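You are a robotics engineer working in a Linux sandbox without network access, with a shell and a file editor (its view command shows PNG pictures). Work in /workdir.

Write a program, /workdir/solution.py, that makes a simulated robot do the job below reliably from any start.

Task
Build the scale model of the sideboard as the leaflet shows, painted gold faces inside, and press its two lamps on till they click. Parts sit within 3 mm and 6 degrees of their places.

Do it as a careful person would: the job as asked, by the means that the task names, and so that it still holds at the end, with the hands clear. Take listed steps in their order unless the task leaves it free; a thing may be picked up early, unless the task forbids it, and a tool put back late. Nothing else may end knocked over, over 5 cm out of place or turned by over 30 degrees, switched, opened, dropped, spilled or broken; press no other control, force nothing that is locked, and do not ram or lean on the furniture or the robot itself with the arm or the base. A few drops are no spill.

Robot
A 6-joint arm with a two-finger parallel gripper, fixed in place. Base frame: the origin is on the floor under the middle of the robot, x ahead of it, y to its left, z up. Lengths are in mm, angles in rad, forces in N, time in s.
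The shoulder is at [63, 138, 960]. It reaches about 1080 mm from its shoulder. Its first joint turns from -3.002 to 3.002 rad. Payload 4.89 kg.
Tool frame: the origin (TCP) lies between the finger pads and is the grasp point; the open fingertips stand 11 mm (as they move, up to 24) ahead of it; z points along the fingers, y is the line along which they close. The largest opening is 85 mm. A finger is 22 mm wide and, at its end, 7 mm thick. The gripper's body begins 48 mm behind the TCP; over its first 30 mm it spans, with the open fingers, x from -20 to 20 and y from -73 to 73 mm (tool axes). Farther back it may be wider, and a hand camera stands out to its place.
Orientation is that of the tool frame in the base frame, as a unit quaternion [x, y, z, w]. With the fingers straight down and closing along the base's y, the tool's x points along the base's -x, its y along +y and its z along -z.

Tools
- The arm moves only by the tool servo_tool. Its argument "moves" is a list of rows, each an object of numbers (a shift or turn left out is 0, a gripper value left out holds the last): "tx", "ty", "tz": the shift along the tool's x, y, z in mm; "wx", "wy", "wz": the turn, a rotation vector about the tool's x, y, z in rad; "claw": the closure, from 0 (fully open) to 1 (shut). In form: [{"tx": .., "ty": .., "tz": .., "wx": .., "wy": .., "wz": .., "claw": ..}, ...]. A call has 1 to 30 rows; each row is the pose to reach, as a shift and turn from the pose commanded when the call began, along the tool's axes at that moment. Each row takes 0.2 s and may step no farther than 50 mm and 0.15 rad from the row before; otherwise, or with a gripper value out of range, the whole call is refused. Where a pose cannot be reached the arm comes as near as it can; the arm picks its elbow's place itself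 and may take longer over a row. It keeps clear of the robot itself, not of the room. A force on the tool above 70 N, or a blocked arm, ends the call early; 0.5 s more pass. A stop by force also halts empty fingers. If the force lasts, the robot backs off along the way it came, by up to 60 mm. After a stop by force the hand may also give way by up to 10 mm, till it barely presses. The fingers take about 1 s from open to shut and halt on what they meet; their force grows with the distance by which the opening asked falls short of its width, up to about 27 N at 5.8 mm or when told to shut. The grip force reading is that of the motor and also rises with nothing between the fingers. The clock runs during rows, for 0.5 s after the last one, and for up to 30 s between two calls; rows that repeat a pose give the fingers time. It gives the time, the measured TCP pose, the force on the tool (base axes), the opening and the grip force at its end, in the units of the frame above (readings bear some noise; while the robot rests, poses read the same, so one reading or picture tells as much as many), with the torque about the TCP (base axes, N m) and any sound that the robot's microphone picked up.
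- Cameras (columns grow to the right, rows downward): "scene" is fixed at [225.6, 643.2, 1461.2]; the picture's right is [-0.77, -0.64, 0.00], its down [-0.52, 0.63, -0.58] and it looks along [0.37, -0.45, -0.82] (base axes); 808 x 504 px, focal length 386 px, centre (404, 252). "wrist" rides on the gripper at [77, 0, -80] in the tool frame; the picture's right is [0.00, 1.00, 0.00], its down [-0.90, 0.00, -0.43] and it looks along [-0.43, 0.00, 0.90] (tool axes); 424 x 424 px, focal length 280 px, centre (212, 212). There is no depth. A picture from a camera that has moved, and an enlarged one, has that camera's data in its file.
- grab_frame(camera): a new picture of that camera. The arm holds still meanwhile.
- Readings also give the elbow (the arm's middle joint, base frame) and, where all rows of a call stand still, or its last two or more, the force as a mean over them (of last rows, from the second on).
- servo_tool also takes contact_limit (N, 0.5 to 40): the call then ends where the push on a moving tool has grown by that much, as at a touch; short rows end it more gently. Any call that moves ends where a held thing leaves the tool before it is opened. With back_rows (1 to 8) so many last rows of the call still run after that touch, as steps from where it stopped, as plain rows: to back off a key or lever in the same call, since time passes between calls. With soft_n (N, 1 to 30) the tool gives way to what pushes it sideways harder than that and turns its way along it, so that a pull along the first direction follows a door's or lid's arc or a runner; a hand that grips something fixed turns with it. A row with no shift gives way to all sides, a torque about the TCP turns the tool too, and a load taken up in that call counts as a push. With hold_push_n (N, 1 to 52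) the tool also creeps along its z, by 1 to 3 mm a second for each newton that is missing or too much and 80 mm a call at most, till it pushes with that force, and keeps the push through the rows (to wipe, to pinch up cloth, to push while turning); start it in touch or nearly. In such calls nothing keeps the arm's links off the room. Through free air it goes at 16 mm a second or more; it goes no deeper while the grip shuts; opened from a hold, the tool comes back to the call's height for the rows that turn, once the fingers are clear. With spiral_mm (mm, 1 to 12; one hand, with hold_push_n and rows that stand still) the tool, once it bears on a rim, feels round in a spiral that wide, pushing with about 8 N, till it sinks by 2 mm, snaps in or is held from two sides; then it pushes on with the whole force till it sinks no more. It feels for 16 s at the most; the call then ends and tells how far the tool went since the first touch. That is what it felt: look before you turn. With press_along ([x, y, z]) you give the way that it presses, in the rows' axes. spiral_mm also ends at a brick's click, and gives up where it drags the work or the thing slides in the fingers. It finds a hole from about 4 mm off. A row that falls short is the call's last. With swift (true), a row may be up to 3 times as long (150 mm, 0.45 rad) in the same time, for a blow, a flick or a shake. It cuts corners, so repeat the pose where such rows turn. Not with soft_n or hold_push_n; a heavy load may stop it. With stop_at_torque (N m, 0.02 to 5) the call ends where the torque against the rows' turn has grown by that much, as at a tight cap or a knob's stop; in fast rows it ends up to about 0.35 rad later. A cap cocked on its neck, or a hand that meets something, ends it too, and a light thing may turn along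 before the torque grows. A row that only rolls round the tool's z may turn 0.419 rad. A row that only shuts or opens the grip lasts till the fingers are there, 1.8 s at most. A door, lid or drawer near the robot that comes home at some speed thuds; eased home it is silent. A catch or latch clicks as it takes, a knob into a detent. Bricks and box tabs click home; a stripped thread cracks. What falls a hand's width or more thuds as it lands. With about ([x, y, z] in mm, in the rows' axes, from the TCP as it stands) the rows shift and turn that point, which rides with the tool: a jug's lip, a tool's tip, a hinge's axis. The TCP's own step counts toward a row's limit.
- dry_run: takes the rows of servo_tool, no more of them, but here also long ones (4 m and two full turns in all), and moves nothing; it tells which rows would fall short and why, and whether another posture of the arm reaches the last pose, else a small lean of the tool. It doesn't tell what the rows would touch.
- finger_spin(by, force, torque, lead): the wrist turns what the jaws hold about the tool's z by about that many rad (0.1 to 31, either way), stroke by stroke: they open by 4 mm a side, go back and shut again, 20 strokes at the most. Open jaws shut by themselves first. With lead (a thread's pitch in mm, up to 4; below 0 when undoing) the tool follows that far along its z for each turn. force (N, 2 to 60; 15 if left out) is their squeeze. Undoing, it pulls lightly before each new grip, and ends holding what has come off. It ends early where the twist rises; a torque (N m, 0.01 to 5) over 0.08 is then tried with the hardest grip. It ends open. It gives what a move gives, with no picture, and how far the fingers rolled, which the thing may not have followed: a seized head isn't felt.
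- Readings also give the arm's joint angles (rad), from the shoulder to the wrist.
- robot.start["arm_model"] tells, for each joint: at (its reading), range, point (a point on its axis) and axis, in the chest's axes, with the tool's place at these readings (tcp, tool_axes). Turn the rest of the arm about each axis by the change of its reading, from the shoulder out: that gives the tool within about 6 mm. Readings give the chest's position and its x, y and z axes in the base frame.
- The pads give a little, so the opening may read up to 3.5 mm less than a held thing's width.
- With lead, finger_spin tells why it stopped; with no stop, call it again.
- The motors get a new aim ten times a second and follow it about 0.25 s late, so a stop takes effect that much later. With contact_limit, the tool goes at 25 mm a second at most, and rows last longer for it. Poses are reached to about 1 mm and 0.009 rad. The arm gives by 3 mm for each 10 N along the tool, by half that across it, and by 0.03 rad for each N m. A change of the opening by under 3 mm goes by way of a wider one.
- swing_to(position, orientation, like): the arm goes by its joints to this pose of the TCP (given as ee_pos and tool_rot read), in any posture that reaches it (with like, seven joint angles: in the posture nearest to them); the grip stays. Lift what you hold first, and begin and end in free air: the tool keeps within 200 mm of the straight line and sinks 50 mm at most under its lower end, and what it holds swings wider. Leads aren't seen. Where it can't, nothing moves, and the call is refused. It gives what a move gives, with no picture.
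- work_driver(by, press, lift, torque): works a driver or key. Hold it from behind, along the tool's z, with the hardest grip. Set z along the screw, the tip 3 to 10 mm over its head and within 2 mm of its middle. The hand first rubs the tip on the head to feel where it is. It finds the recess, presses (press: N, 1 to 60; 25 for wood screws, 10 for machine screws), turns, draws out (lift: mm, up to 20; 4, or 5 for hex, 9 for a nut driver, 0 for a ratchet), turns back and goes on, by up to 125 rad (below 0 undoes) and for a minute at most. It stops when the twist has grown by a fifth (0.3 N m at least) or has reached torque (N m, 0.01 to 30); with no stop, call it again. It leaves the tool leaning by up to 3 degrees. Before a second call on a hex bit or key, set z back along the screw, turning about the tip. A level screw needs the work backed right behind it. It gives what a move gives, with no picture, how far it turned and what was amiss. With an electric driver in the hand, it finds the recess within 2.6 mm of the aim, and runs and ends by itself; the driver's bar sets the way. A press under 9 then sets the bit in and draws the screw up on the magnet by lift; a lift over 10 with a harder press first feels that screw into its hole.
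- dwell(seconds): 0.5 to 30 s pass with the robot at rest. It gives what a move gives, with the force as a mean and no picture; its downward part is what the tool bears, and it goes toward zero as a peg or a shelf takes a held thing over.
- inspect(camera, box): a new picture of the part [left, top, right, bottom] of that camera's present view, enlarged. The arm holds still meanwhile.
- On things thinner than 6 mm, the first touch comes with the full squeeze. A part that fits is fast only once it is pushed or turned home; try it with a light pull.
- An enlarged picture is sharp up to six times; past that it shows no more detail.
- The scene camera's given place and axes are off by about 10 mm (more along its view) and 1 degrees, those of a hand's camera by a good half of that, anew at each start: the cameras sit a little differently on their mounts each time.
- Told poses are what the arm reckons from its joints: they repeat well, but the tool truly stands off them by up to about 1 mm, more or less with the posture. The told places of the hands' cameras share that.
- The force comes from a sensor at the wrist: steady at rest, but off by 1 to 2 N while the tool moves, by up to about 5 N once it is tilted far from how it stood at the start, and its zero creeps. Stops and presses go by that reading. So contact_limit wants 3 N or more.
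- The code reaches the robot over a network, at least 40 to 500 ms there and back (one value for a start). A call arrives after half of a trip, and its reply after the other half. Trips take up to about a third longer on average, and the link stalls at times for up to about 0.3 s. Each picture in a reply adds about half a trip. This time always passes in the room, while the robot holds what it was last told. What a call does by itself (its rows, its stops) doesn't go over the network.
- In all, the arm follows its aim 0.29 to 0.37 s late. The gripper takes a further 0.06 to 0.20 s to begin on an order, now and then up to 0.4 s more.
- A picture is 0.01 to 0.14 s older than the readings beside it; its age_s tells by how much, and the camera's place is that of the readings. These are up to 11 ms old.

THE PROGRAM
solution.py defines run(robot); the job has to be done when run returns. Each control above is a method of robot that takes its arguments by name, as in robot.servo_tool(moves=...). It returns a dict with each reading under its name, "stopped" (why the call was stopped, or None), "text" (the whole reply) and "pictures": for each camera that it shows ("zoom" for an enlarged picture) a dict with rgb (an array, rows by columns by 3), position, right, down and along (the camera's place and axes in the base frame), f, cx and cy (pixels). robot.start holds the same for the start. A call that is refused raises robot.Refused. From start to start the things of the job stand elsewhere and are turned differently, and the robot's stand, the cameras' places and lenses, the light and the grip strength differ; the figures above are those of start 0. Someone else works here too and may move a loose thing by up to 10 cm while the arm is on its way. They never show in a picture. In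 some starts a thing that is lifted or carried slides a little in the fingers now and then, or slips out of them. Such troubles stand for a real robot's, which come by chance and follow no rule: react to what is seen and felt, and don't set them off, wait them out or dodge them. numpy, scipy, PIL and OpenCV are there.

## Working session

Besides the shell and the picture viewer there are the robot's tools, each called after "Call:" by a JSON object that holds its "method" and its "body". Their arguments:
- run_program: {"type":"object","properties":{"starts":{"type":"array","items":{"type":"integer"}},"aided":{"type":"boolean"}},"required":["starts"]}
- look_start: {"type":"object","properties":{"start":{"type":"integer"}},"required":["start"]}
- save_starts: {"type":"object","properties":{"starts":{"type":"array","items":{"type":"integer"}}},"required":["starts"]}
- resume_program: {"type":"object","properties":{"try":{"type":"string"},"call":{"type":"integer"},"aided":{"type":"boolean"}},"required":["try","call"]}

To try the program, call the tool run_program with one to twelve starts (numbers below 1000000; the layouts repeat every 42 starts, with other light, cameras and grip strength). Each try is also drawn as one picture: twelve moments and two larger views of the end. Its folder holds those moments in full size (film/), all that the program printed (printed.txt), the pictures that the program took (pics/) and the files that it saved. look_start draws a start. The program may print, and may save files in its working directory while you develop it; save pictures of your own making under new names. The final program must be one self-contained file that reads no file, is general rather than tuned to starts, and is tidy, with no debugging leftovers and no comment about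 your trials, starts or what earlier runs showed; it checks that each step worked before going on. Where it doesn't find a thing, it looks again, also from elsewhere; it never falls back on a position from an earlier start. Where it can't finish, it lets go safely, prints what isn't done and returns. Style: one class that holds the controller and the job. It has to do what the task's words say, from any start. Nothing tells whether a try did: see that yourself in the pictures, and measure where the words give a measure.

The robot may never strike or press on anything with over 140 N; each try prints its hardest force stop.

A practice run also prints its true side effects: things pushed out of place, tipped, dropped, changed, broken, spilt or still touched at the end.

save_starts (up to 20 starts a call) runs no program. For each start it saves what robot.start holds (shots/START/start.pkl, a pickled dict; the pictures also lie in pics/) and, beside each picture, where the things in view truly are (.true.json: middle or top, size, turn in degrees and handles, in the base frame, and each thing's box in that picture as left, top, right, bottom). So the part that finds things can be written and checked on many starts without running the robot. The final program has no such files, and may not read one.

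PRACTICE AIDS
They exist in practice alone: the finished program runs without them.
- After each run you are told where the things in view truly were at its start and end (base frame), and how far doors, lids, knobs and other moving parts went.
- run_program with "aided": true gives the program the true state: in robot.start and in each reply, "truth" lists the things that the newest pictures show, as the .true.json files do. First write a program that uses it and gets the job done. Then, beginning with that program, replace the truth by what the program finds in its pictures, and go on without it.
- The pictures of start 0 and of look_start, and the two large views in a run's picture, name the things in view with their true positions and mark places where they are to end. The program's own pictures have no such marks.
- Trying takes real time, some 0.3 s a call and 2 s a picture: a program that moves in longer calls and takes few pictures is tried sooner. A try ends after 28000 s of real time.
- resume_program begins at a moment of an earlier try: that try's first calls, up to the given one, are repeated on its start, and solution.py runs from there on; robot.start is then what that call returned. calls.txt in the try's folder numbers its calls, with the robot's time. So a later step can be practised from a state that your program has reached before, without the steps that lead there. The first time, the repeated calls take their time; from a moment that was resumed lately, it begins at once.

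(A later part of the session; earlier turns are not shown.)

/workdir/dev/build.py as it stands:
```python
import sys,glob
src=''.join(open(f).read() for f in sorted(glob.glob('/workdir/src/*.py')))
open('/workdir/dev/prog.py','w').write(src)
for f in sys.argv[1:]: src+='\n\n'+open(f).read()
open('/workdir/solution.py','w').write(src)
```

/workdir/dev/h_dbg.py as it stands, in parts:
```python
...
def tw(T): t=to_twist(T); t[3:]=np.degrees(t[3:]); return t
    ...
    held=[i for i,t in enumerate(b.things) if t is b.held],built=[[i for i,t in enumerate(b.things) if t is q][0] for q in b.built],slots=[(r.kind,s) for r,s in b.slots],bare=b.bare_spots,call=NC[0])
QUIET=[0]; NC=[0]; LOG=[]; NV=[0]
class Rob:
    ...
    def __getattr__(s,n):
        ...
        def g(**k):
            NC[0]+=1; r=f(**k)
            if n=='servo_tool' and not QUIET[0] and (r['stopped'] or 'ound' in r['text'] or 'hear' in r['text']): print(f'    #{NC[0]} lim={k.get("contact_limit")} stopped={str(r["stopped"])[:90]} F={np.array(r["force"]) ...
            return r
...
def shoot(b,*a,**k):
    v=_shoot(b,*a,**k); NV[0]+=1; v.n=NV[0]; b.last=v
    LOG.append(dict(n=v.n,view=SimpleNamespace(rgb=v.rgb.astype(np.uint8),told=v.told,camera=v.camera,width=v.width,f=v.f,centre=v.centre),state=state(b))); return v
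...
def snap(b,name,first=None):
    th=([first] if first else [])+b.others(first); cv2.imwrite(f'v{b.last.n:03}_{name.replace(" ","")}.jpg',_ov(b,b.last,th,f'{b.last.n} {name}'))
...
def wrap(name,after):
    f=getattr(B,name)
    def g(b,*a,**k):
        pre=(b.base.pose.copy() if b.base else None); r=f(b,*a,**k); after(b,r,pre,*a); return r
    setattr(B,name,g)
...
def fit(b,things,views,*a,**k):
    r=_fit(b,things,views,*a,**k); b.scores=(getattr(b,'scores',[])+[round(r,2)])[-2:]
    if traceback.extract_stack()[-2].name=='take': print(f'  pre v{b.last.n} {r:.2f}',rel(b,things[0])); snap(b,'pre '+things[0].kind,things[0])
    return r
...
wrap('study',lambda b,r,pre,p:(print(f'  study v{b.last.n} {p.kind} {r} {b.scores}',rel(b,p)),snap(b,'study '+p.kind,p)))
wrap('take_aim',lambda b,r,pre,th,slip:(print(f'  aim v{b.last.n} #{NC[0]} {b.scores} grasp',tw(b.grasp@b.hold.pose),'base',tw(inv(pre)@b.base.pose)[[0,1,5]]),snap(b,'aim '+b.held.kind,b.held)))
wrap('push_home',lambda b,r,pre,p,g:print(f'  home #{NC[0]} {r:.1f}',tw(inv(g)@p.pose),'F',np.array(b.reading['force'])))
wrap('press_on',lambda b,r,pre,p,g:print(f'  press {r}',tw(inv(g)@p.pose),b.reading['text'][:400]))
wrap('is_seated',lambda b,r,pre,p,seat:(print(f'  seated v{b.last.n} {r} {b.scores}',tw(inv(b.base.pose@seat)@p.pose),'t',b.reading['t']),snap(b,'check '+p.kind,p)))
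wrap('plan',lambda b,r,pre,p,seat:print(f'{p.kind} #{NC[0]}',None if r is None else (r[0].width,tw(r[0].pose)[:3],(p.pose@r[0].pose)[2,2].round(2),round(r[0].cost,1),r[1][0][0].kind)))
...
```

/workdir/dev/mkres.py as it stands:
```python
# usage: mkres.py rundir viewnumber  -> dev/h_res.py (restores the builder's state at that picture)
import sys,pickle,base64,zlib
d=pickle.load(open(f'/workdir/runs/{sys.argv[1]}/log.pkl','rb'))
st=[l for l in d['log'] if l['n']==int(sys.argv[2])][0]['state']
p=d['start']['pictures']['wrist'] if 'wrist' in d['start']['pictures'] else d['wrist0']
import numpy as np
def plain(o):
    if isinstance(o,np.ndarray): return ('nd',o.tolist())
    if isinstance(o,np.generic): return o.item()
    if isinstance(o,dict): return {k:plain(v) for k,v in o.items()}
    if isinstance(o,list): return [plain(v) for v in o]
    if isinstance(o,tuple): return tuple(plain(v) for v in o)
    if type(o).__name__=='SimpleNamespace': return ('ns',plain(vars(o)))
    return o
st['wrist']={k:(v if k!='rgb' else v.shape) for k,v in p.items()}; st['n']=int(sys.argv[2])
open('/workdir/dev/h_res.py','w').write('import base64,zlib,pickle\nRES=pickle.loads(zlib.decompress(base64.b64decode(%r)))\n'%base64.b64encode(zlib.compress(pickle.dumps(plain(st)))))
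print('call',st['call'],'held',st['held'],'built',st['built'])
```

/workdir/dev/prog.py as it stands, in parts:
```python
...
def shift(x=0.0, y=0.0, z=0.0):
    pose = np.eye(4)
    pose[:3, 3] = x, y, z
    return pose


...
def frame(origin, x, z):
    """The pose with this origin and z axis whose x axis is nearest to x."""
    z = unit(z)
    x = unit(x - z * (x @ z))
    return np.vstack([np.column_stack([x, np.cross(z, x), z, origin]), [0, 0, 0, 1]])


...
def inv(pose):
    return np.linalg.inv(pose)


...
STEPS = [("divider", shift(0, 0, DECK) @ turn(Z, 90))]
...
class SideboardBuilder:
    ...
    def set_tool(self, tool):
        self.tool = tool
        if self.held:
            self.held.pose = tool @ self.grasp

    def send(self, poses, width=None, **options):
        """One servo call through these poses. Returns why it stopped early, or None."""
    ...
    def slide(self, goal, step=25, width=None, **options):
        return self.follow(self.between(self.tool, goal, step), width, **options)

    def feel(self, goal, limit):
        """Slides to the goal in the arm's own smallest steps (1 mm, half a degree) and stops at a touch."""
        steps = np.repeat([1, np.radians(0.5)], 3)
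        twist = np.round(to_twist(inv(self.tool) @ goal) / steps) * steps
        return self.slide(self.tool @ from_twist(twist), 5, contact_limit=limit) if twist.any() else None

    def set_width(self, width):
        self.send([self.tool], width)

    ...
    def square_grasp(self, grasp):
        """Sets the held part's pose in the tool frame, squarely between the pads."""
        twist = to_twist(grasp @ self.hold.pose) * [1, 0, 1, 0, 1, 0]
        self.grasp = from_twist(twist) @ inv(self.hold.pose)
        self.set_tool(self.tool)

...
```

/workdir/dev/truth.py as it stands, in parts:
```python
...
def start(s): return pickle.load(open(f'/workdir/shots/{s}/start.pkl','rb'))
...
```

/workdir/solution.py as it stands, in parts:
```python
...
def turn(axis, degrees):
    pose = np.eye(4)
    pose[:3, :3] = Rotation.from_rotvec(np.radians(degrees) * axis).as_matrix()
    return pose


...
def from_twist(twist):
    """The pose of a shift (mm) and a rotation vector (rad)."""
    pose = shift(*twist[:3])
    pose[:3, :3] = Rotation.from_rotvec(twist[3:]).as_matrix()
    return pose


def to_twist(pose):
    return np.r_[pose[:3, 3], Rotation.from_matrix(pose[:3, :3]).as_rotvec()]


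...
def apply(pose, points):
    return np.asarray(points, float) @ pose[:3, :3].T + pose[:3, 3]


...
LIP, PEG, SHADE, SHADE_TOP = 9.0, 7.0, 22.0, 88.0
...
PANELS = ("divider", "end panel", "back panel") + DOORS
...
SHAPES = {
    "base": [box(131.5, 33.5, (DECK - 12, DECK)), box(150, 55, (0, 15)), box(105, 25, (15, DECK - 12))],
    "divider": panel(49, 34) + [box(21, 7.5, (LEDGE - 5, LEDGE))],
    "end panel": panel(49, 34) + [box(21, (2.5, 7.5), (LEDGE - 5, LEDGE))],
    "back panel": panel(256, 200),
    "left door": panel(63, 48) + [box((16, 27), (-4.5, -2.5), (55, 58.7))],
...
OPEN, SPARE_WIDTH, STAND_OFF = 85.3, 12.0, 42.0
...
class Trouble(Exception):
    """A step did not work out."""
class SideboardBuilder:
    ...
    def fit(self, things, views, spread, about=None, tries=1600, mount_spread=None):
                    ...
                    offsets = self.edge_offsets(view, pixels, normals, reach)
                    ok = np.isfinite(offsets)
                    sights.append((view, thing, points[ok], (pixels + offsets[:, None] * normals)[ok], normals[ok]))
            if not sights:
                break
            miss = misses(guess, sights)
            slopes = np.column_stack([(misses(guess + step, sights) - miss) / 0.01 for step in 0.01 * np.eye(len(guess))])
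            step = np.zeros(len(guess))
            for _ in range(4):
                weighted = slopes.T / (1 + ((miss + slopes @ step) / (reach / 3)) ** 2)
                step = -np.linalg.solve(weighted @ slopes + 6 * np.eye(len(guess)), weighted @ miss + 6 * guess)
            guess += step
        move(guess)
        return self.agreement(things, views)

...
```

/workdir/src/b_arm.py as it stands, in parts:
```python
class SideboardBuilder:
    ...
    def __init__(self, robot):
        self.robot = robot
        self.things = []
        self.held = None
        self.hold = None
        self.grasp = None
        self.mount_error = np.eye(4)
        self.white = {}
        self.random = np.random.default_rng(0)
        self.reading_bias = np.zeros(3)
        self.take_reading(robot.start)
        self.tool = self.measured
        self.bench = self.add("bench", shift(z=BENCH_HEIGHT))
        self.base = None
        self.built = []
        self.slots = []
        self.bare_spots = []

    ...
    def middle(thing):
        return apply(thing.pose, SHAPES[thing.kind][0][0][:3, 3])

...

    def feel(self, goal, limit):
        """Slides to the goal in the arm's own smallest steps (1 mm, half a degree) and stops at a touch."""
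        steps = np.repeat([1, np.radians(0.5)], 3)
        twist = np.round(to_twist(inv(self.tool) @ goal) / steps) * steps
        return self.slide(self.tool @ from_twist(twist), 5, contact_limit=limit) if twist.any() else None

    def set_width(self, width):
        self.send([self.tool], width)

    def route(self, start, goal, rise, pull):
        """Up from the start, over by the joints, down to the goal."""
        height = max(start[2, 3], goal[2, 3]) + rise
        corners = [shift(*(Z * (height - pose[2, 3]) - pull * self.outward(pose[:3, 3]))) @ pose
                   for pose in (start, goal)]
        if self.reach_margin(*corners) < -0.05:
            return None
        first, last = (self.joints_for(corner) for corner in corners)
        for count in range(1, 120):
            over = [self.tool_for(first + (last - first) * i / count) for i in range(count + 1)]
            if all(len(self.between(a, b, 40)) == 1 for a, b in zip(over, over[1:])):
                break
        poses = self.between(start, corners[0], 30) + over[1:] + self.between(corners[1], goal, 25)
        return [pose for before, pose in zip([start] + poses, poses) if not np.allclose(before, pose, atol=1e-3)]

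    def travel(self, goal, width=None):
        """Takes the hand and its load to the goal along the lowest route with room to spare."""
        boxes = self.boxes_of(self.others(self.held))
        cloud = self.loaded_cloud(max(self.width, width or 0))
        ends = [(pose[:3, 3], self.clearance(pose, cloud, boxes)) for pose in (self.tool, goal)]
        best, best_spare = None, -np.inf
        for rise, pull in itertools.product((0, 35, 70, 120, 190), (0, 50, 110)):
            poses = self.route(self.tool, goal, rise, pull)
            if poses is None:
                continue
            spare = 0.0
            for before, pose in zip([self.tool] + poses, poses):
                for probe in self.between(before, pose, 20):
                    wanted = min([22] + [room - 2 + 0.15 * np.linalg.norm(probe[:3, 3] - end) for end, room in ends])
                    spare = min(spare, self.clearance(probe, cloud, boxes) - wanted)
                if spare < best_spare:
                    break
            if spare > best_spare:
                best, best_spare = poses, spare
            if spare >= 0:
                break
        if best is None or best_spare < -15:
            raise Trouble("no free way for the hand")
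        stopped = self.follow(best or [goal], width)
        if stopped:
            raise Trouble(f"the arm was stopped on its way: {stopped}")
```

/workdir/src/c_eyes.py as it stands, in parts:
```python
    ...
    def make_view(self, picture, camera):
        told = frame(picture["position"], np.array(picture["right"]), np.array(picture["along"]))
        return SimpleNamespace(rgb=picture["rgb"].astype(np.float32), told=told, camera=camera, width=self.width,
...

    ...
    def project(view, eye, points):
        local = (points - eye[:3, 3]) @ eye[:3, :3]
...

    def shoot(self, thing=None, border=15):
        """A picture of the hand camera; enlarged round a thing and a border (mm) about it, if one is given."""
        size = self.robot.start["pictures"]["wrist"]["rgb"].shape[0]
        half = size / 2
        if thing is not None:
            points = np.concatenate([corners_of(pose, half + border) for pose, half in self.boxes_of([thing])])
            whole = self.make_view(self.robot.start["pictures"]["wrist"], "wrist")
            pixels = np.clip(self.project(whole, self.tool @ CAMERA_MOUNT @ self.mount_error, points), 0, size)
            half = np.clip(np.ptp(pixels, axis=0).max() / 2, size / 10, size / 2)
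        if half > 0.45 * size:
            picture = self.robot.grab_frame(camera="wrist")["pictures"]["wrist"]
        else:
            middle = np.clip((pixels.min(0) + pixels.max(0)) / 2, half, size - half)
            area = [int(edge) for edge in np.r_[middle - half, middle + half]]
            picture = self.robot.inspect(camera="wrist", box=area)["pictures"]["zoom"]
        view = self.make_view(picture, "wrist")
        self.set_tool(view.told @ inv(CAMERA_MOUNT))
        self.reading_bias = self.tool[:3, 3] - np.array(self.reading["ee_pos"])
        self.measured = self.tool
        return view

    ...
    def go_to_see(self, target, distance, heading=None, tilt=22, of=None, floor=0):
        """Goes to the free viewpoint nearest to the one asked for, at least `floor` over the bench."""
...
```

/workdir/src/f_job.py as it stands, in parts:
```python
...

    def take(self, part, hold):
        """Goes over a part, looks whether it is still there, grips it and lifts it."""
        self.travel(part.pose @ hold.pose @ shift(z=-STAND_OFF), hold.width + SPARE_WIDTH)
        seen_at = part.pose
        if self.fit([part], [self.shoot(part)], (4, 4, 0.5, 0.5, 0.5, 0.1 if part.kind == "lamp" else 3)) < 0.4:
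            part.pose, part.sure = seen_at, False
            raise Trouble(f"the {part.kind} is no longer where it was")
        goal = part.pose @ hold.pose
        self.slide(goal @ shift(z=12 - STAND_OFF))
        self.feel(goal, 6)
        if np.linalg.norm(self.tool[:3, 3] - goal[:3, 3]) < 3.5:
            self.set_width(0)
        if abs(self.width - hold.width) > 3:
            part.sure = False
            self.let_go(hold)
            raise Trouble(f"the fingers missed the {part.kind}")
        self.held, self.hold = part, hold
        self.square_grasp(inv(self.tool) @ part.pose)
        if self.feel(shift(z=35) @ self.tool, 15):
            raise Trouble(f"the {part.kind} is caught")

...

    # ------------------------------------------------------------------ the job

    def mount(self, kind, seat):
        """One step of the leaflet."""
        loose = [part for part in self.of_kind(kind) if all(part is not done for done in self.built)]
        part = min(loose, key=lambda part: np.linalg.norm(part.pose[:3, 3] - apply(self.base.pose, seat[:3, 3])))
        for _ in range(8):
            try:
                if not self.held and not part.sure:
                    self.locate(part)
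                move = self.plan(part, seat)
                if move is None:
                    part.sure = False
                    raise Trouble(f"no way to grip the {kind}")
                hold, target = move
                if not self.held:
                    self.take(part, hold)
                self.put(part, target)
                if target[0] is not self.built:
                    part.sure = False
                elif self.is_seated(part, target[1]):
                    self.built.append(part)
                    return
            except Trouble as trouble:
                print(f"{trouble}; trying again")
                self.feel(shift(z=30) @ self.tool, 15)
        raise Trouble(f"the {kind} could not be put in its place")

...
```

Call:
{"method": "resume_program", "body": {"try": "013_start6", "call": 77}}

```text
start 6: the program ran to its end; ended at 223 s after 78 calls; force stops 0; side effects: model side is still touched; picture: runs/014_start6/film.png
truly, at the start (base frame, mm): model end panel middle [861.0, 384.0, 782.0], turned 45.0 degrees; model end panel middle [949.0, 295.0, 782.0], turned -135.0 degrees; model divider middle [654.0, 268.0, 747.0], turned 126.0 degrees; model shelf middle [781.0, 288.0, 757.0], turned 44.0 degrees; model shelf middle [849.0, 219.0, 757.0], turned 45.0 degrees; long model panel middle [732.0, 576.0, 782.0], turned -45.0 degrees; left-hand model door middle [470.0, 696.0, 782.0], turned -45.0 degrees; left-hand model door middle [480.0, 798.0, 782.0], turned -45.0 degrees; right-hand model door middle [399.0, 767.0, 782.0], turned -45.0 degrees; right-hand model door middle [547.0, 731.0, 782.0], turned -45.0 degrees; model top middle [529.0, 422.0, 751.0], turned -37.0 degrees;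 model lamp middle [347.0, 610.0, 784.0], turned 49.0 degrees; model lamp middle [573.0, 783.0, 784.0], turned 102.0 degrees; model base middle [640.0, 484.0, 766.0], turned -45.0 degrees
truly, at the end (base frame, mm): model end panel middle [551.0, 570.0, 828.0], turned -136.0 degrees; model divider middle [640.0, 484.0, 818.0], turned -135.0 degrees; model shelf middle [849.0, 219.0, 757.0], turned 45.0 degrees; long model panel middle [732.0, 576.0, 782.0], turned -45.0 degrees; left-hand model door middle [470.0, 696.0, 782.0], turned -45.0 degrees; left-hand model door middle [480.0, 798.0, 782.0], turned -45.0 degrees; right-hand model door middle [399.0, 767.0, 782.0], turned -45.0 degrees; right-hand model door middle [547.0, 731.0, 782.0], turned -45.0 degrees; model top middle [529.0, 422.0, 751.0], turned -37.0 degrees; model lamp middle [347.0, 610.0, 784.0], turned 49.0 degrees; model lamp middle [573.0, 783.0, 784.0], turned 102.0 degrees; model base middle [640.0, 484.0, 766.0], turned -45.0 degrees; leaflet middle [815.0, 752.0, 873.0], turned -45.0 degrees
(0, -3) tab [-1.2  -3.29] z6 9.9 z10 [-0.88 -3.18  9.94] F [ 1.77 -0.21  9.8 ] T [ 0.   -0.06  0.03]
(0, -2) tab [-0.78 -2.42] z6 10.1 z10 [-0.37 -2.26 10.1 ] F [1.41 0.85 7.2 ] T [0.08 0.   0.03]
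t: 156.9
ee_pos: [549.7, 575.3, 866.6]
tool_rot: [-0.383, 0.924, 0.001, -0.001]
force: [-1.0, -0.4, 10.4]
mean force: [-0.49, -0.31, 8.12]
wrist_torque: [-0.06, -0.06, 0.03]
width: 4.9
grip_force: 32.9
joint angles: [0.686, 0.745, 0.0, 1.257, 2.0, 1.569, -0.098]
elbow: [277.9, 187.9, 1272.1]
joints allow a turn about the tool's z of: [3.142, -2.967]
chest position: [-0.2, -0.2, 960.0]
chest axes: [[1.0, 0.0, 0.0002], [0.0, 1.0, 0.0002], [-0.0002, -0.0002, 1.0]]
(0, -1) tab [ 0.46 -2.07] z6 10.2 z10 [ 0.85 -1.77 10.19] F [2.97 0.85 5.7 ] T [0.06 0.08 0.03]
(0, 0) tab [0.13 0.72] z6 0.3 z10 [-0.06  0.37  0.26] F [2.4  0.14 6.8 ] T [ 0.03 -0.04  0.02]
(0, 1) tab [0.18 2.49] z6 10.3 z10 [ 0.31  2.38 10.29] F [ 2.05 -0.07 10.4 ] T [ 0.04 -0.08  0.03]
(0, 2) tab [-0.21  1.94] z6 9.9 z10 [0.   1.97 9.86] F [ 1.49 -0.21 10.6 ] T [ 0.04 -0.13  0.02]
(0, 3) tab [-0.05  1.91] z6 10.0 z10 [ 0.28  2.3  10.  ] F [2.47 0.21 7.8 ] T [0.13 0.   0.01]
(-3, 0) tab [-1.85  1.89] z6 9.9 z10 [-1.85  1.58  9.95] F [-0.64 -0.78  4.6 ] T [ 0.11 -0.05  0.01]
(-2, 0) tab [-3.07  1.12] z6 10.0 z10 [-3.07  0.53  9.96] F [ 1.98 -0.14  5.  ] T [0.16 0.03 0.01]
(-1, 0) tab [-2.16 -0.26] z6 9.5 z10 [-0.34 -0.6   3.23] F [ 0.92  1.06 -4.  ] T [0.18 0.03 0.04]
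(1, 0) tab [ 0.14 -0.41] z6 7.5 z10 [ 0.12 -0.17 -0.25] F [-0.71  1.27  9.4 ] T [0.13 0.08 0.03]
(2, 0) tab [ 2.61 -0.65] z6 10.0 z10 [ 2.67 -0.49 10.  ] F [-0.5   0.07  9.9 ] T [ 0.16 -0.15  0.01]
(3, 0) tab [ 2.67 -0.64] z6 9.5 z10 [ 2.71 -0.61  9.51] F [ 1.2  -0.78  6.  ] T [ 0.1  -0.18  0.01]
cpu 0 calls 155 pics 38
```

```bash
cd /workdir && cat > dev/x1.py <<'E'
def experiment(b):
    np.set_printoptions(precision=2)
    part=b.held; seat=[s for k,s in STEPS if k=='end panel'][0]
    b.base.pose=shift(639.8,485.3,740.4)@frame(np.zeros(3),b.base.pose[:3,0],Z)
    b.grasp=shift(-0.5)@inv(b.hold.pose); b.set_tool(b.tool)
    goal=b.base.pose@seat
    QUIET[0]=1
    def aim(off):
        es=[]
        for i in range(3):
            b.feel(goal@shift(*off,13)@inv(b.grasp),8); b.shoot(part)
            es.append(tw(inv(goal)@part.pose@shift(z=-10))[:2]-off)
        print(off,'errs',np.ravel(es))
    for off in [(0,-1.4),(0,1.4),(1.5,0),(-1.5,0)]:
        aim(off); t0=b.tool
        b.feel(b.tool@shift(z=18),6); z1=tw(inv(goal)@part.pose)[2]
        b.feel(b.tool@shift(z=15),14); z2=tw(inv(goal)@part.pose)[2]
        print('   z6 %.1f z14 %.1f'%(z1,z2))
        b.slide(t0)
    for off in [(0,-3),(2.5,2.5),(-3.5,0)]:
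        aim(off); t0=b.tool
        b.feel(b.tool@shift(z=18),6); z1=tw(inv(goal)@part.pose)[2]; t=b.reading['t']
        b.send([b.tool]*3,hold_push_n=10,spiral_mm=4); r=b.reading
        print('   z6 %.1f'%z1,'spiral',tw(inv(goal)@part.pose),r['t']-t,r['stopped'],r['text'].split('\n')[0][:300],r['text'].split('\n')[-1][:300])
        b.slide(shift(z=13)@b.tool)
E
python3 dev/build.py dev/h_res.py dev/h_dbg.py dev/x1.py
```

```text
(no output)
```

Call:
{"method": "resume_program", "body": {"try": "013_start6", "call": 77}}

```text
start 6: the program ran to its end; ended at 208 s after 58 calls; force stops 0; side effects: model side is still touched; picture: runs/015_start6/film.png
truly, at the start (base frame, mm): model end panel middle [861.0, 384.0, 782.0], turned 45.0 degrees; model end panel middle [949.0, 295.0, 782.0], turned -135.0 degrees; model divider middle [654.0, 268.0, 747.0], turned 126.0 degrees; model shelf middle [781.0, 288.0, 757.0], turned 44.0 degrees; model shelf middle [849.0, 219.0, 757.0], turned 45.0 degrees; long model panel middle [732.0, 576.0, 782.0], turned -45.0 degrees; left-hand model door middle [470.0, 696.0, 782.0], turned -45.0 degrees; left-hand model door middle [480.0, 798.0, 782.0], turned -45.0 degrees; right-hand model door middle [399.0, 767.0, 782.0], turned -45.0 degrees; right-hand model door middle [547.0, 731.0, 782.0], turned -45.0 degrees; model top middle [529.0, 422.0, 751.0], turned -37.0 degrees; model lamp middle [347.0, 610.0, 784.0], turned 49.0 degrees; model lamp middle [573.0, 783.0, 784.0], turned 102.0 degrees; model base middle [640.0, 484.0, 766.0], turned -45.0 degrees
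truly, at the end (base frame, mm): model end panel middle [552.0, 572.0, 831.0], turned -135.0 degrees; model end panel middle [949.0, 295.0, 782.0], turned -135.0 degrees; model divider middle [640.0, 484.0, 818.0], turned -135.0 degrees; model shelf middle [849.0, 219.0, 757.0], turned 45.0 degrees; long model panel middle [732.0, 576.0, 782.0], turned -45.0 degrees; left-hand model door middle [470.0, 696.0, 782.0], turned -45.0 degrees; left-hand model door middle [480.0, 798.0, 782.0], turned -45.0 degrees; right-hand model door middle [399.0, 767.0, 782.0], turned -45.0 degrees; right-hand model door middle [547.0, 731.0, 782.0], turned -45.0 degrees; model top middle [529.0, 422.0, 751.0], turned -37.0 degrees; model lamp middle [347.0, 610.0, 784.0], turned 49.0 degrees; model lamp middle [573.0, 783.0, 784.0], turned 102.0 degrees; model base middle [640.0, 484.0, 766.0], turned -45.0 degrees; leaflet middle [815.0, 752.0, 873.0], turned -45.0 degrees
(0, -1.4) errs [-1.07  0.56  0.85 -0.78  0.42  0.59]
   z6 0.6 z14 0.6
(0, 1.4) errs [ 0.61 -1.25  0.28  0.24  0.2   0.18]
   z6 9.7 z14 9.6
(1.5, 0) errs [-1.13  0.39 -0.22 -0.02 -0.22 -0.02]
   z6 8.0 z14 0.3
(-1.5, 0) errs [ 1.03  0.56 -0.02  0.3  -0.3   0.34]
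   z6 9.5 z14 9.5
(0, -3) errs [0.33 0.27 0.34 0.25 0.36 0.24]
   z6 10.1 spiral [-0.22  0.62  0.08 -0.72  0.05  0.08] 6.699999999999989 stopped in row 3: it sank and bears again, or is held from two sides; the commanded pose is now the measured one t: 181.6 stopped in row 3: it sank and bears again, or is held from two sides; the commanded pose is now the measured one
(2.5, 2.5) errs [ 0.45 -0.9   0.07  0.44  0.54 -0.78]
   z6 9.7 spiral [-0.41 -0.04 -0.15  0.24  0.89  0.08] 6.400000000000006 stopped in row 3: it sank and bears again, or is held from two sides; the commanded pose is now the measured one t: 193.5 stopped in row 3: it sank and bears again, or is held from two sides; the commanded pose is now the measured one
(-3.5, 0) errs [ 0.01 -0.76  0.08  0.54  0.14  0.48]
   z6 9.6 spiral [ 0.18 -0.19 -0.29  1.41  0.41  0.08] 8.599999999999994 stopped in row 3: it sank and bears again, or is held from two sides; the commanded pose is now the measured one t: 206.6 stopped in row 3: it sank and bears again, or is held from two sides; the commanded pose is now the measured one
cpu 0 calls 135 pics 46
```

```bash
cd /workdir && python3 dev/mkres.py 013_start6 41 && cat > dev/x1.py <<'E'
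def experiment(b):
    np.set_printoptions(precision=2)
    part=b.held; seat=[s for k,s in STEPS if k=='back panel'][0]
    new=shift(639.8,485.3,740.4)@frame(np.zeros(3),np.array([1,-1,0.]),Z); mv=new@inv(b.base.pose)
    for t in b.built: t.pose=mv@t.pose
    b.grasp=inv(b.hold.pose); b.set_tool(b.tool)
    goal=b.base.pose@seat
    QUIET[0]=1
    b.feel(goal@shift(0,-8,14)@inv(b.grasp),8)
    def aim(off):
        es=[]
        for i in range(4):
            b.feel(goal@shift(*off,13)@inv(b.grasp),8); v=b.shoot(part)
            if i==0:
                b.fit([part],[v],(4,.01,4,.01,.01,.01),about=b.tool); b.grasp=inv(b.tool)@part.pose; snap(b,'aim',part)
            es.append(tw(inv(goal)@part.pose@shift(z=-10))[[0,1,4,5]]-[*off,0,0])
            if np.abs(es[-1][:2]).max()<0.6: break
        print(off,len(es),'errs',es[-1],'grasp',tw(b.grasp@b.hold.pose)[[0,2]])
    for off in [(0,-0.3),(0,-2.5),(2.2,-0.3),(-2.2,-0.3),(2.5,-2)]:
        aim(off); t0=b.tool
        b.feel(b.tool@shift(z=18),6); z1=tw(inv(goal)@part.pose)[2]; t=b.reading['t']
        print('   z6 %.1f'%z1)
        if z1>1.5:
            b.send([b.tool]*3,hold_push_n=10,spiral_mm=3); r=b.reading
            print('   spiral',tw(inv(goal)@part.pose),round(r['t']-t),r['stopped'][:120],r['wrist_torque'])
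        b.held=None; b.set_width(10); b.slide(goal@b.hold.pose); v=b.shoot(part); part.pose=goal
        sc=b.fit([part],[v],(4,1,6,.01,.01,.01),about=b.tool); print('   free',tw(inv(goal)@part.pose),sc); snap(b,'free',part)
        b.set_width(0); b.held=part; b.square_grasp(inv(b.tool)@part.pose)
        b.slide(shift(z=13)@b.tool)
E
python3 dev/build.py dev/h_res.py dev/h_dbg.py dev/x1.py
```

```text
call 168 held [13] built [1, 19, 11, 12, 15, 14]
```

Call:
{"method": "resume_program", "body": {"try": "013_start6", "call": 168}}

```text
start 6: the program ran to its end; ended at 356 s after 29 calls; force stops 0; side effects: model back is still touched; picture: runs/016_start6/film.png
truly, at the start (base frame, mm): model end panel middle [861.0, 384.0, 782.0], turned 45.0 degrees; model end panel middle [949.0, 295.0, 782.0], turned -135.0 degrees; model divider middle [654.0, 268.0, 747.0], turned 126.0 degrees; model shelf middle [781.0, 288.0, 757.0], turned 44.0 degrees; model shelf middle [849.0, 219.0, 757.0], turned 45.0 degrees; long model panel middle [732.0, 576.0, 782.0], turned -45.0 degrees; left-hand model door middle [470.0, 696.0, 782.0], turned -45.0 degrees; left-hand model door middle [480.0, 798.0, 782.0], turned -45.0 degrees; right-hand model door middle [399.0, 767.0, 782.0], turned -45.0 degrees; right-hand model door middle [547.0, 731.0, 782.0], turned -45.0 degrees; model top middle [529.0, 422.0, 751.0], turned -37.0 degrees; model lamp middle [347.0, 610.0, 784.0], turned 49.0 degrees; model lamp middle [573.0, 783.0, 784.0], turned 102.0 degrees; model base middle [640.0, 484.0, 766.0], turned -45.0 degrees
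truly, at the end (base frame, mm): model end panel middle [552.0, 570.0, 818.0], turned -135.0 degrees; model end panel middle [727.0, 397.0, 818.0], turned 45.0 degrees; model divider middle [640.0, 484.0, 818.0], turned -135.0 degrees; model shelf middle [595.0, 528.0, 820.0], turned 135.0 degrees; model shelf middle [685.0, 439.0, 820.0], turned 135.0 degrees; long model panel middle [660.0, 504.0, 818.0], turned -45.0 degrees; left-hand model door middle [470.0, 696.0, 782.0], turned -45.0 degrees; left-hand model door middle [480.0, 798.0, 782.0], turned -45.0 degrees; right-hand model door middle [399.0, 767.0, 782.0], turned -45.0 degrees; right-hand model door middle [547.0, 731.0, 782.0], turned -45.0 degrees; model top middle [529.0, 422.0, 751.0], turned -37.0 degrees; model lamp middle [347.0, 610.0, 784.0], turned 49.0 degrees; model lamp middle [573.0, 783.0, 784.0], turned 102.0 degrees; model base middle [640.0, 484.0, 766.0], turned -45.0 degrees; leaflet middle [815.0, 752.0, 873.0], turned -45.0 degrees
(0, -0.3) 2 errs [ 0.44  0.08 -0.26 -0.21] grasp [-0.53 -0.53]
   z6 7.7
   spiral [-1.12  0.15  0.37  0.08  0.41 -0.03] 3 stopped in row 3: it sank and bears again, or is held from two sides; the commanded pose is now the measured one [0.04, -0.04, 0.02]
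   free [-2.49 -0.12  4.91  0.   -0.    0.  ] 0.6649504464170705
(0, -2.5) 3 errs [-0.18 -0.07 -0.01  0.07] grasp [-0.88 -4.36]
   z6 13.5
   spiral [-3.08  0.21  9.08 -0.39  2.52 -0.03] 7 stopped in row 3: it sank and bears again, or is held from two sides; the commanded pose is now the measured one [0.06, -0.04, 0.01]
   free [-0.68 -0.35  4.88  0.   -0.    0.  ] 0.5700396591261642
(2.2, -0.3) 1 errs [0.18 0.09 0.04 0.02] grasp [-0.79 -4.86]
   z6 4.2
Traceback (most recent call last):
  File "solution.py", line 1287, in run
    try: globals().get('experiment',B.run)(b)
         ~~~~~~~~~~~~~~~~~~~~~~~~~~~~~~~~~^^^
  File "solution.py", line 1317, in experiment
    print('   spiral',tw(inv(goal)@part.pose),round(r['t']-t),r['stopped'][:120],r['wrist_torque'])
                                                              ~~~~~~~~~~~~^^^^^^
TypeError: 'NoneType' object is not subscriptable
cpu 1 calls 197 pics 49
```

```bash
cd /workdir
python3 - <<'E'
import re
s=open('/workdir/src/b_arm.py').read()
s=s.replace('''        self.white = {}
''','''        self.white = {}
''').replace('''        self.tool = self.measured
        self.bench''','''        self.tool = self.measured
        self.whole_view = self.make_view(robot.start["pictures"]["wrist"], "wrist")
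        self.bench''')
old=s[s.index('    def feel(self'):s.index('    def set_width')]
new='''    def feel(self, goal, limit):
        """Slides to the goal in the arm's own smallest steps (1 mm, half a degree) and stops at a touch."""
        point = self.grasp[:3, 3] if self.held else np.zeros(3)
        move, half_degree = inv(self.tool) @ goal, np.radians(0.5)
        twist = np.r_[np.zeros(3), np.round(to_twist(move)[3:] / half_degree) * half_degree]
        twist[:3] = np.round(apply(move, point) - apply(from_twist(twist), point))
        return self.slide(self.tool @ from_twist(twist), 5, contact_limit=limit) if twist.any() else None

'''
s=s.replace(old,new)
s=s.replace('''    def route(self, start, goal, rise, pull):
        """Up from the start, over by the joints, down to the goal."""
        height = max(start[2, 3], goal[2, 3]) + rise
''','''    def route(self, start, goal, height, pull):
        """Up from the start, over by the joints, down to the goal."""
''')
s=s.replace('''        best, best_spare = None, -np.inf
        for rise, pull in itertools.product((0, 35, 70, 120, 190), (0, 50, 110)):
            poses = self.route(self.tool, goal, rise, pull)
''','''        height = max(self.tool[2, 3], goal[2, 3])
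        if np.linalg.norm((goal - self.tool)[:2, 3]) > 40:
            hanging = min((cloud[0] @ pose[2, :3]).min() for pose in (self.tool, goal))
            height = max(height, self.bench.pose[2, 3] + SHADE_TOP + 12 - hanging)
        best, best_spare = None, -np.inf
        for rise, pull in itertools.product((0, 35, 70, 120, 190), (0, 50, 110)):
            poses = self.route(self.tool, goal, height + rise, pull)
''')
open('/workdir/src/b_arm.py','w').write(s)

s=open('/workdir/src/c_eyes.py').read()
s=s.replace('''        size = self.robot.start["pictures"]["wrist"]["rgb"].shape[0]
''','''        size = len(self.whole_view.rgb)
''').replace('''            whole = self.make_view(self.robot.start["pictures"]["wrist"], "wrist")
            pixels = np.clip(self.project(whole,''','''            pixels = np.clip(self.project(self.whole_view,''')
open('/workdir/src/c_eyes.py','w').write(s)

s=open('/workdir/src/f_job.py').read()
old=s[s.index('    def take(self'):s.index('    # ------------------------------------------------------------------ the job')]
new='''    def confirm(self, part, spread):
        """Measures a part from where the hand stands, and makes sure that it has not been moved."""
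        seen_at = part.pose
        spin = 0.1 if part.kind == "lamp" else 0.7 * spread
        if self.fit([part], [self.shoot(part)], (spread, spread, 0.05, 0.05, 0.05, spin)) < 0.4:
            part.pose, part.sure = seen_at, False
            raise Trouble(f"the {part.kind} is no longer where it was")

    def take(self, part, hold):
        """Goes over a part, looks whether it is still there, grips it and lifts it."""
        self.travel(part.pose @ hold.pose @ shift(z=-STAND_OFF), hold.width + SPARE_WIDTH)
        self.confirm(part, 4)
        goal = part.pose @ hold.pose
        self.slide(goal @ shift(z=12 - STAND_OFF))
        self.feel(goal, 6)
        if np.linalg.norm(self.tool[:3, 3] - goal[:3, 3]) < 3.5:
            self.set_width(0)
        if abs(self.width - hold.width) > 3:
            part.sure = False
            self.let_go(hold)
            raise Trouble(f"the fingers missed the {part.kind}")
        view = self.shoot(part)
        self.held, self.hold = part, hold
        self.square_grasp(inv(self.tool) @ part.pose)
        self.measure_grasp(view, (2, 0.05, 0.05))
        if self.feel(shift(z=35) @ self.tool, 15):
            raise Trouble(f"the {part.kind} is caught")

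    def square_grasp(self, grasp):
        """Sets the held part's pose in the tool frame, squarely between the pads."""
        twist = to_twist(grasp @ self.hold.pose) * [1, 0, 1, 0, 1, 0]
        self.grasp = from_twist(twist) @ inv(self.hold.pose)
        self.set_tool(self.tool)

    def measure_grasp(self, view, slack):
        """Fits the held part, which may have slid along the tool's x and z and turned about its y."""
        score = self.fit([self.held], [view], (slack[0], 0.3, slack[1], 0.05, slack[2], 0.05), about=self.tool, tries=3200)
        self.square_grasp(inv(self.tool) @ self.held.pose)
        return score

    def watch_grasp(self, slip):
        """Looks how the held part sits now. A panel seen edge on shows little but how far it slid down."""
        view = self.shoot(self.held, 20)
        edge_on = self.held.kind in PANELS and self.hold.width < 10
        self.measure_grasp(view, (0.05, slip, 0.05) if edge_on else (slip, slip, 1.5 * slip))
        return view

    def aim(self, pose):
        """Brings the held part to a pose as exactly as the arm can; tells whether the way was free."""
        for _ in range(4):
            if self.feel(pose @ inv(self.grasp), 5):
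                return False
            self.watch_grasp(3)
            if np.abs((inv(pose) @ self.held.pose)[:2, 3]).max() < 0.55:
                break
        return True

    def let_go(self, hold):
        self.held = None
        self.set_width(hold.width + SPARE_WIDTH)
        self.feel(self.tool @ shift(z=-STAND_OFF), 12)

    def push_home(self, part, goal):
        """Lowers the held part till it bears, and feels round for its hole if that is too soon."""
        self.feel(shift(z=goal[2, 3] - part.pose[2, 3] - 5) @ self.tool, 6)
        force = 30 if part.kind == "lamp" else 10
        if part.kind == "lamp" or part.pose[2, 3] - goal[2, 3] > 2 and part.kind != "shelf":
            self.send([self.tool] * 3, hold_push_n=force, spiral_mm=3.5, press_along=list(-self.tool[2, :3]))
        return part.pose[2, 3] - goal[2, 3]

    def put(self, part, target):
        """Carries the held part to a target, feels it in and lets go."""
        things, place, entries = target
        self.travel(shift(z=25) @ things[0].pose @ place @ entries[0] @ inv(self.grasp))
        self.watch_grasp(10)
        for aside in ((0, 0), (1, 0), (-1, 0), (0, -1)):
            goal = things[0].pose @ place @ shift(*aside)
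            if not self.aim(goal @ entries[0]):
                raise Trouble(f"something is in the way of the {part.kind}")
            path = [self.tool]
            for entry in entries[1:]:
                path.append(goal @ entry @ inv(self.grasp))
                if not self.aim(goal @ entry) if entry is entries[-1] else self.feel(path[-1], 6):
                    break
            else:
                if self.push_home(part, goal) < 6:
                    return self.let_go(self.hold)
            for pose in reversed(path):
                self.feel(pose, 15)
        raise Trouble(f"the {part.kind} does not go in")

    def is_seated(self, part, seat):
        """Looks at a part on the model; tells whether it sits in its place."""
        heading = apply(turn(Z, 55 * (part.kind in ("divider", "end panel"))), self.base.pose[:3, 1])
        self.go_to_see(self.middle(part), 170 + SHAPES[part.kind][0][1][0], heading, 42, part)
        view = self.shoot(part, 25)
        goal = part.pose = self.base.pose @ seat
        part.sure = self.fit([part], [view], (1.5, 1.5, 8, 3, 3, 0.1 if part.kind == "lamp" else 2), tries=3200) > 0.4
        error = to_twist(inv(goal) @ part.pose)
        return part.sure and np.linalg.norm(error[:3]) < 2.2 and np.degrees(np.linalg.norm(error[3:])) < 4

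'''
s=s.replace(old,new).replace('for _ in range(8):\n            try','for _ in range(4):\n            try')
open('/workdir/src/f_job.py','w').write(s)

s=open('/workdir/dev/h_dbg.py').read()
s=s.replace("""if traceback.extract_stack()[-2].name=='take':""","""if traceback.extract_stack()[-2].name=='confirm':""")
a=s.index("wrap('take_aim'"); c=s.index("wrap('push_home'")
s=s[:a]+'''NAME={'divider':'divider','end panel':'end panel','back panel':'long','left door':'left-hand','right door':'right-hand','shelf':'shelf','top':'top','lamp':'lamp'}
MID={'divider':(0,0,26),'end panel':(0,2.5,26),'back panel':(0,0,26),'left door':(0,-1,26),'right door':(0,-1,26),'shelf':(0,0,2.5),'top':(0,0,1.5),'lamp':(0,0,44)}
def terr(b,p):
    c=apply(p.pose,MID[p.kind]); ts=[t for t in TRUTH[0] if NAME[p.kind] in t['name']]
    if not ts: return ''
    t=min(ts,key=lambda t:np.linalg.norm(np.array(t['centre'])-c))
    return f"true-est {p.pose[:3,:3].T@(np.array(t['centre'])-c)} tilt {t.get('tilt')}/{np.degrees(np.arccos(min(1,p.pose[2,2]))):.0f}"
wrap('measure_grasp',lambda b,r,pre,v,sl:(print(f'  grasp v{b.last.n} #{NC[0]} {r:.2f}',tw(b.grasp@b.hold.pose)[[0,2,4]],terr(b,b.held)),snap(b,'aim '+b.held.kind,b.held)))
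'''+s[c:]
s=s.replace("""'F',np.array(b.reading['force'])))
wrap('press_on',lambda b,r,pre,p,g:print(f'  press {r}',tw(inv(g)@p.pose),b.reading['text'][:400]))""","""'click' in b.reading['text']))""")
s=s.replace("QUIET=[0];","TRUTH=[[]]; QUIET=[0];").replace("r=f(**k)\n","r=f(**k); tr=r.get('truth'); TRUTH[0]=(tr.get('things',[]) if isinstance(tr,dict) else tr) if tr else TRUTH[0]\n")
s=s.replace("""(r['stopped'] or 'ound' in r['text'] or 'hear' in r['text']): print(f'    #{NC[0]} lim={k.get("contact_limit")} stopped={str(r["stopped"])[:90]} F={np.array(r["force"])} w={r["width"]}',{k:v for k,v in r.items() if 'sound' in k})""",
"""(r['stopped'] and 'as much as was asked' not in r['stopped'] or 'thud' in r['text'] or 'click' in r['text']): print(f'    #{NC[0]} {str(r["stopped"])[17:100]} w={r["width"]}',[l for l in r['text'].split('\\n') if 'thud' in l or 'click' in l])""")
s=s.replace("tw(inv(b.base.pose@seat)@p.pose),'t',b.reading['t'])","tw(inv(b.base.pose@seat)@p.pose),terr(b,p),'t',b.reading['t'])")
open('/workdir/dev/h_dbg.py','w').write(s)
E
python3 dev/build.py dev/h_dbg.py && python3 -c "import ast;ast.parse(open('solution.py').read())"
```

```text
(no output)
```

Call:
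{"method": "run_program", "body": {"starts": [6], "aided": true}}

```text
start 6: the program ran to its end; ended at 893 s after 444 calls; force stops 0; side effects: model lamp is still touched; picture: runs/017_start6/film.png
truly, at the start (base frame, mm): model end panel middle [861.0, 384.0, 782.0], turned 45.0 degrees; model end panel middle [949.0, 295.0, 782.0], turned -135.0 degrees; model divider middle [654.0, 268.0, 747.0], turned 126.0 degrees; model shelf middle [781.0, 288.0, 757.0], turned 44.0 degrees; model shelf middle [849.0, 219.0, 757.0], turned 45.0 degrees; long model panel middle [732.0, 576.0, 782.0], turned -45.0 degrees; left-hand model door middle [470.0, 696.0, 782.0], turned -45.0 degrees; left-hand model door middle [480.0, 798.0, 782.0], turned -45.0 degrees; right-hand model door middle [399.0, 767.0, 782.0], turned -45.0 degrees; right-hand model door middle [547.0, 731.0, 782.0], turned -45.0 degrees; model top middle [529.0, 422.0, 751.0], turned -37.0 degrees; model lamp middle [347.0, 610.0, 784.0], turned 49.0 degrees; model lamp middle [573.0, 783.0, 784.0], turned 102.0 degrees; model base middle [640.0, 484.0, 766.0], turned -45.0 degrees
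truly, at the end (base frame, mm): model end panel middle [553.0, 571.0, 818.0], turned -135.0 degrees; model end panel middle [726.0, 396.0, 818.0], turned 45.0 degrees; model divider middle [640.0, 484.0, 818.0], turned -135.0 degrees; model shelf middle [596.0, 530.0, 820.0], turned 136.0 degrees; model shelf middle [685.0, 441.0, 820.0], turned 135.0 degrees; long model panel middle [659.0, 503.0, 818.0], turned -45.0 degrees; left-hand model door middle [551.0, 532.0, 818.0], turned -45.0 degrees; left-hand model door middle [642.0, 441.0, 818.0], turned -45.0 degrees; right-hand model door middle [686.0, 394.0, 818.0], turned -45.0 degrees; right-hand model door middle [596.0, 487.0, 818.0], turned -45.0 degrees; model top middle [627.0, 368.0, 891.0], turned 34.0 degrees; model lamp middle [347.0, 610.0, 784.0], turned 49.0 degrees; model lamp middle [703.0, 420.0, 938.0], turned 121.0 degrees; model base middle [640.0, 484.0, 766.0], turned -45.0 degrees; leaflet middle [815.0, 752.0, 873.0], turned -45.0 degrees
 -0.2 -0.9] tilt 0/0
  grasp v121 #376 0.79 [ 0.4  1.3 -0.5] true-est [ 0.4 -0.3 -0.9] tilt 0/0
  grasp v122 #378 0.79 [ 0.4  1.3 -0.5] true-est [ 1.1  0.4 -1.2] tilt 0/0
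  home #380 9.6 [-0.5 -0.7  9.6 -0.  -0.1  0.2] False
  grasp v123 #383 0.79 [ 0.4  1.3 -0.5] true-est [ 0.7 -0.1 -1.1] tilt 0/0
  grasp v124 #385 0.79 [ 0.3  1.3 -0.5] true-est [ 1.1  0.2 -1. ] tilt 0/0
  grasp v125 #387 0.79 [ 0.3  1.3 -0.5] true-est [ 0.7 -0.1 -1.2] tilt 0/0
  grasp v126 #389 0.78 [ 0.4  1.3 -0.5] true-est [ 0.8 -0.1 -1.2] tilt 1/1
  home #391 9.7 [-0.3 -0.3  9.7  0.1 -0.4 -0.1] False
  grasp v127 #393 0.79 [ 0.4  1.3 -0.6] true-est [ 1.3  0.1 -1.1] tilt 0/0
  grasp v128 #395 0.78 [ 0.4  1.3 -0.6] true-est [ 0.6 -0.  -1.1] tilt 0/0
  grasp v129 #397 0.79 [ 0.4  1.3 -0.6] true-est [ 0.3  0.6 -1.1] tilt 0/0
  home #399 9.7 [ 0.4  0.3  9.7  0.2 -0.1  0.4] False
  grasp v130 #401 0.77 [ 0.4  1.3 -0.5] true-est [ 1.3  0.4 -1.2] tilt 1/1
  grasp v131 #403 0.79 [ 0.4  1.3 -0.5] true-est [ 0.4  0.2 -1.1] tilt 0/0
  home #405 9.6 [-0.2 -0.4  9.6  0.1  0.3 -0.4] False
the lamp does not go in; trying again
lamp #406 (44.0, array([ 0. ,  0. , 85.1]), np.float64(-1.0), 0.0, 'base')
  grasp v132 #408 0.77 [ 0.3  1.3 -0.5] true-est [ 1.1  0.7 -1.1] tilt 0/0
  grasp v133 #410 0.80 [ 0.4  1.3 -0.6] true-est [ 1.2  0.3 -1.5] tilt 0/0
  home #412 9.6 [ 0.4 -0.3  9.6  0.1  0.2  0.2] False
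  grasp v134 #415 0.78 [ 0.4  1.2 -0.5] true-est [ 1.   0.5 -1. ] tilt 0/0
  grasp v135 #417 0.80 [ 0.4  1.2 -0.5] true-est [ 0.6 -0.3 -0.8] tilt 0/0
  grasp v136 #419 0.79 [ 0.4  1.2 -0.5] true-est [ 1.4  0.6 -1.3] tilt 0/0
  grasp v137 #421 0.79 [ 0.4  1.2 -0.6] true-est [ 1.  -0.3 -0.9] tilt 0/0
  home #423 9.5 [-0.6 -0.2  9.5 -0.   0.   0.1] False
  grasp v138 #426 0.78 [ 0.5  1.2 -0.9] true-est [ 0.6  0.4 -1. ] tilt 0/0
  grasp v139 #428 0.79 [ 0.5  1.2 -0.9] true-est [ 0.4  0.3 -0.8] tilt 0/0
  grasp v140 #430 0.79 [ 0.5  1.2 -0.9] true-est [ 0.6 -0.2 -1.2] tilt 0/0
  grasp v141 #432 0.81 [ 0.5  1.2 -1. ] true-est [ 0.5 -0.  -0.8] tilt 0/0
  home #434 9.5 [-1.   0.6  9.5  0.   0.  -0.2] False
  grasp v142 #437 0.78 [ 0.5  1.2 -0.9] true-est [ 0.8 -0.1 -0.8] tilt 0/0
  grasp v143 #439 0.80 [ 0.5  1.2 -0.9] true-est [ 0.3  0.  -1. ] tilt 0/0
  grasp v144 #441 0.79 [ 0.5  1.2 -0.9] true-est [ 0.3  0.7 -1.1] tilt 0/0
  home #443 9.7 [ 0.4 -0.   9.7 -0.1 -0.1  0.3] False
the lamp does not go in; trying again
Stopped: the lamp could not be put in its place. Not done: lamp, lamp
cpu 48 calls 444 pics 144
```

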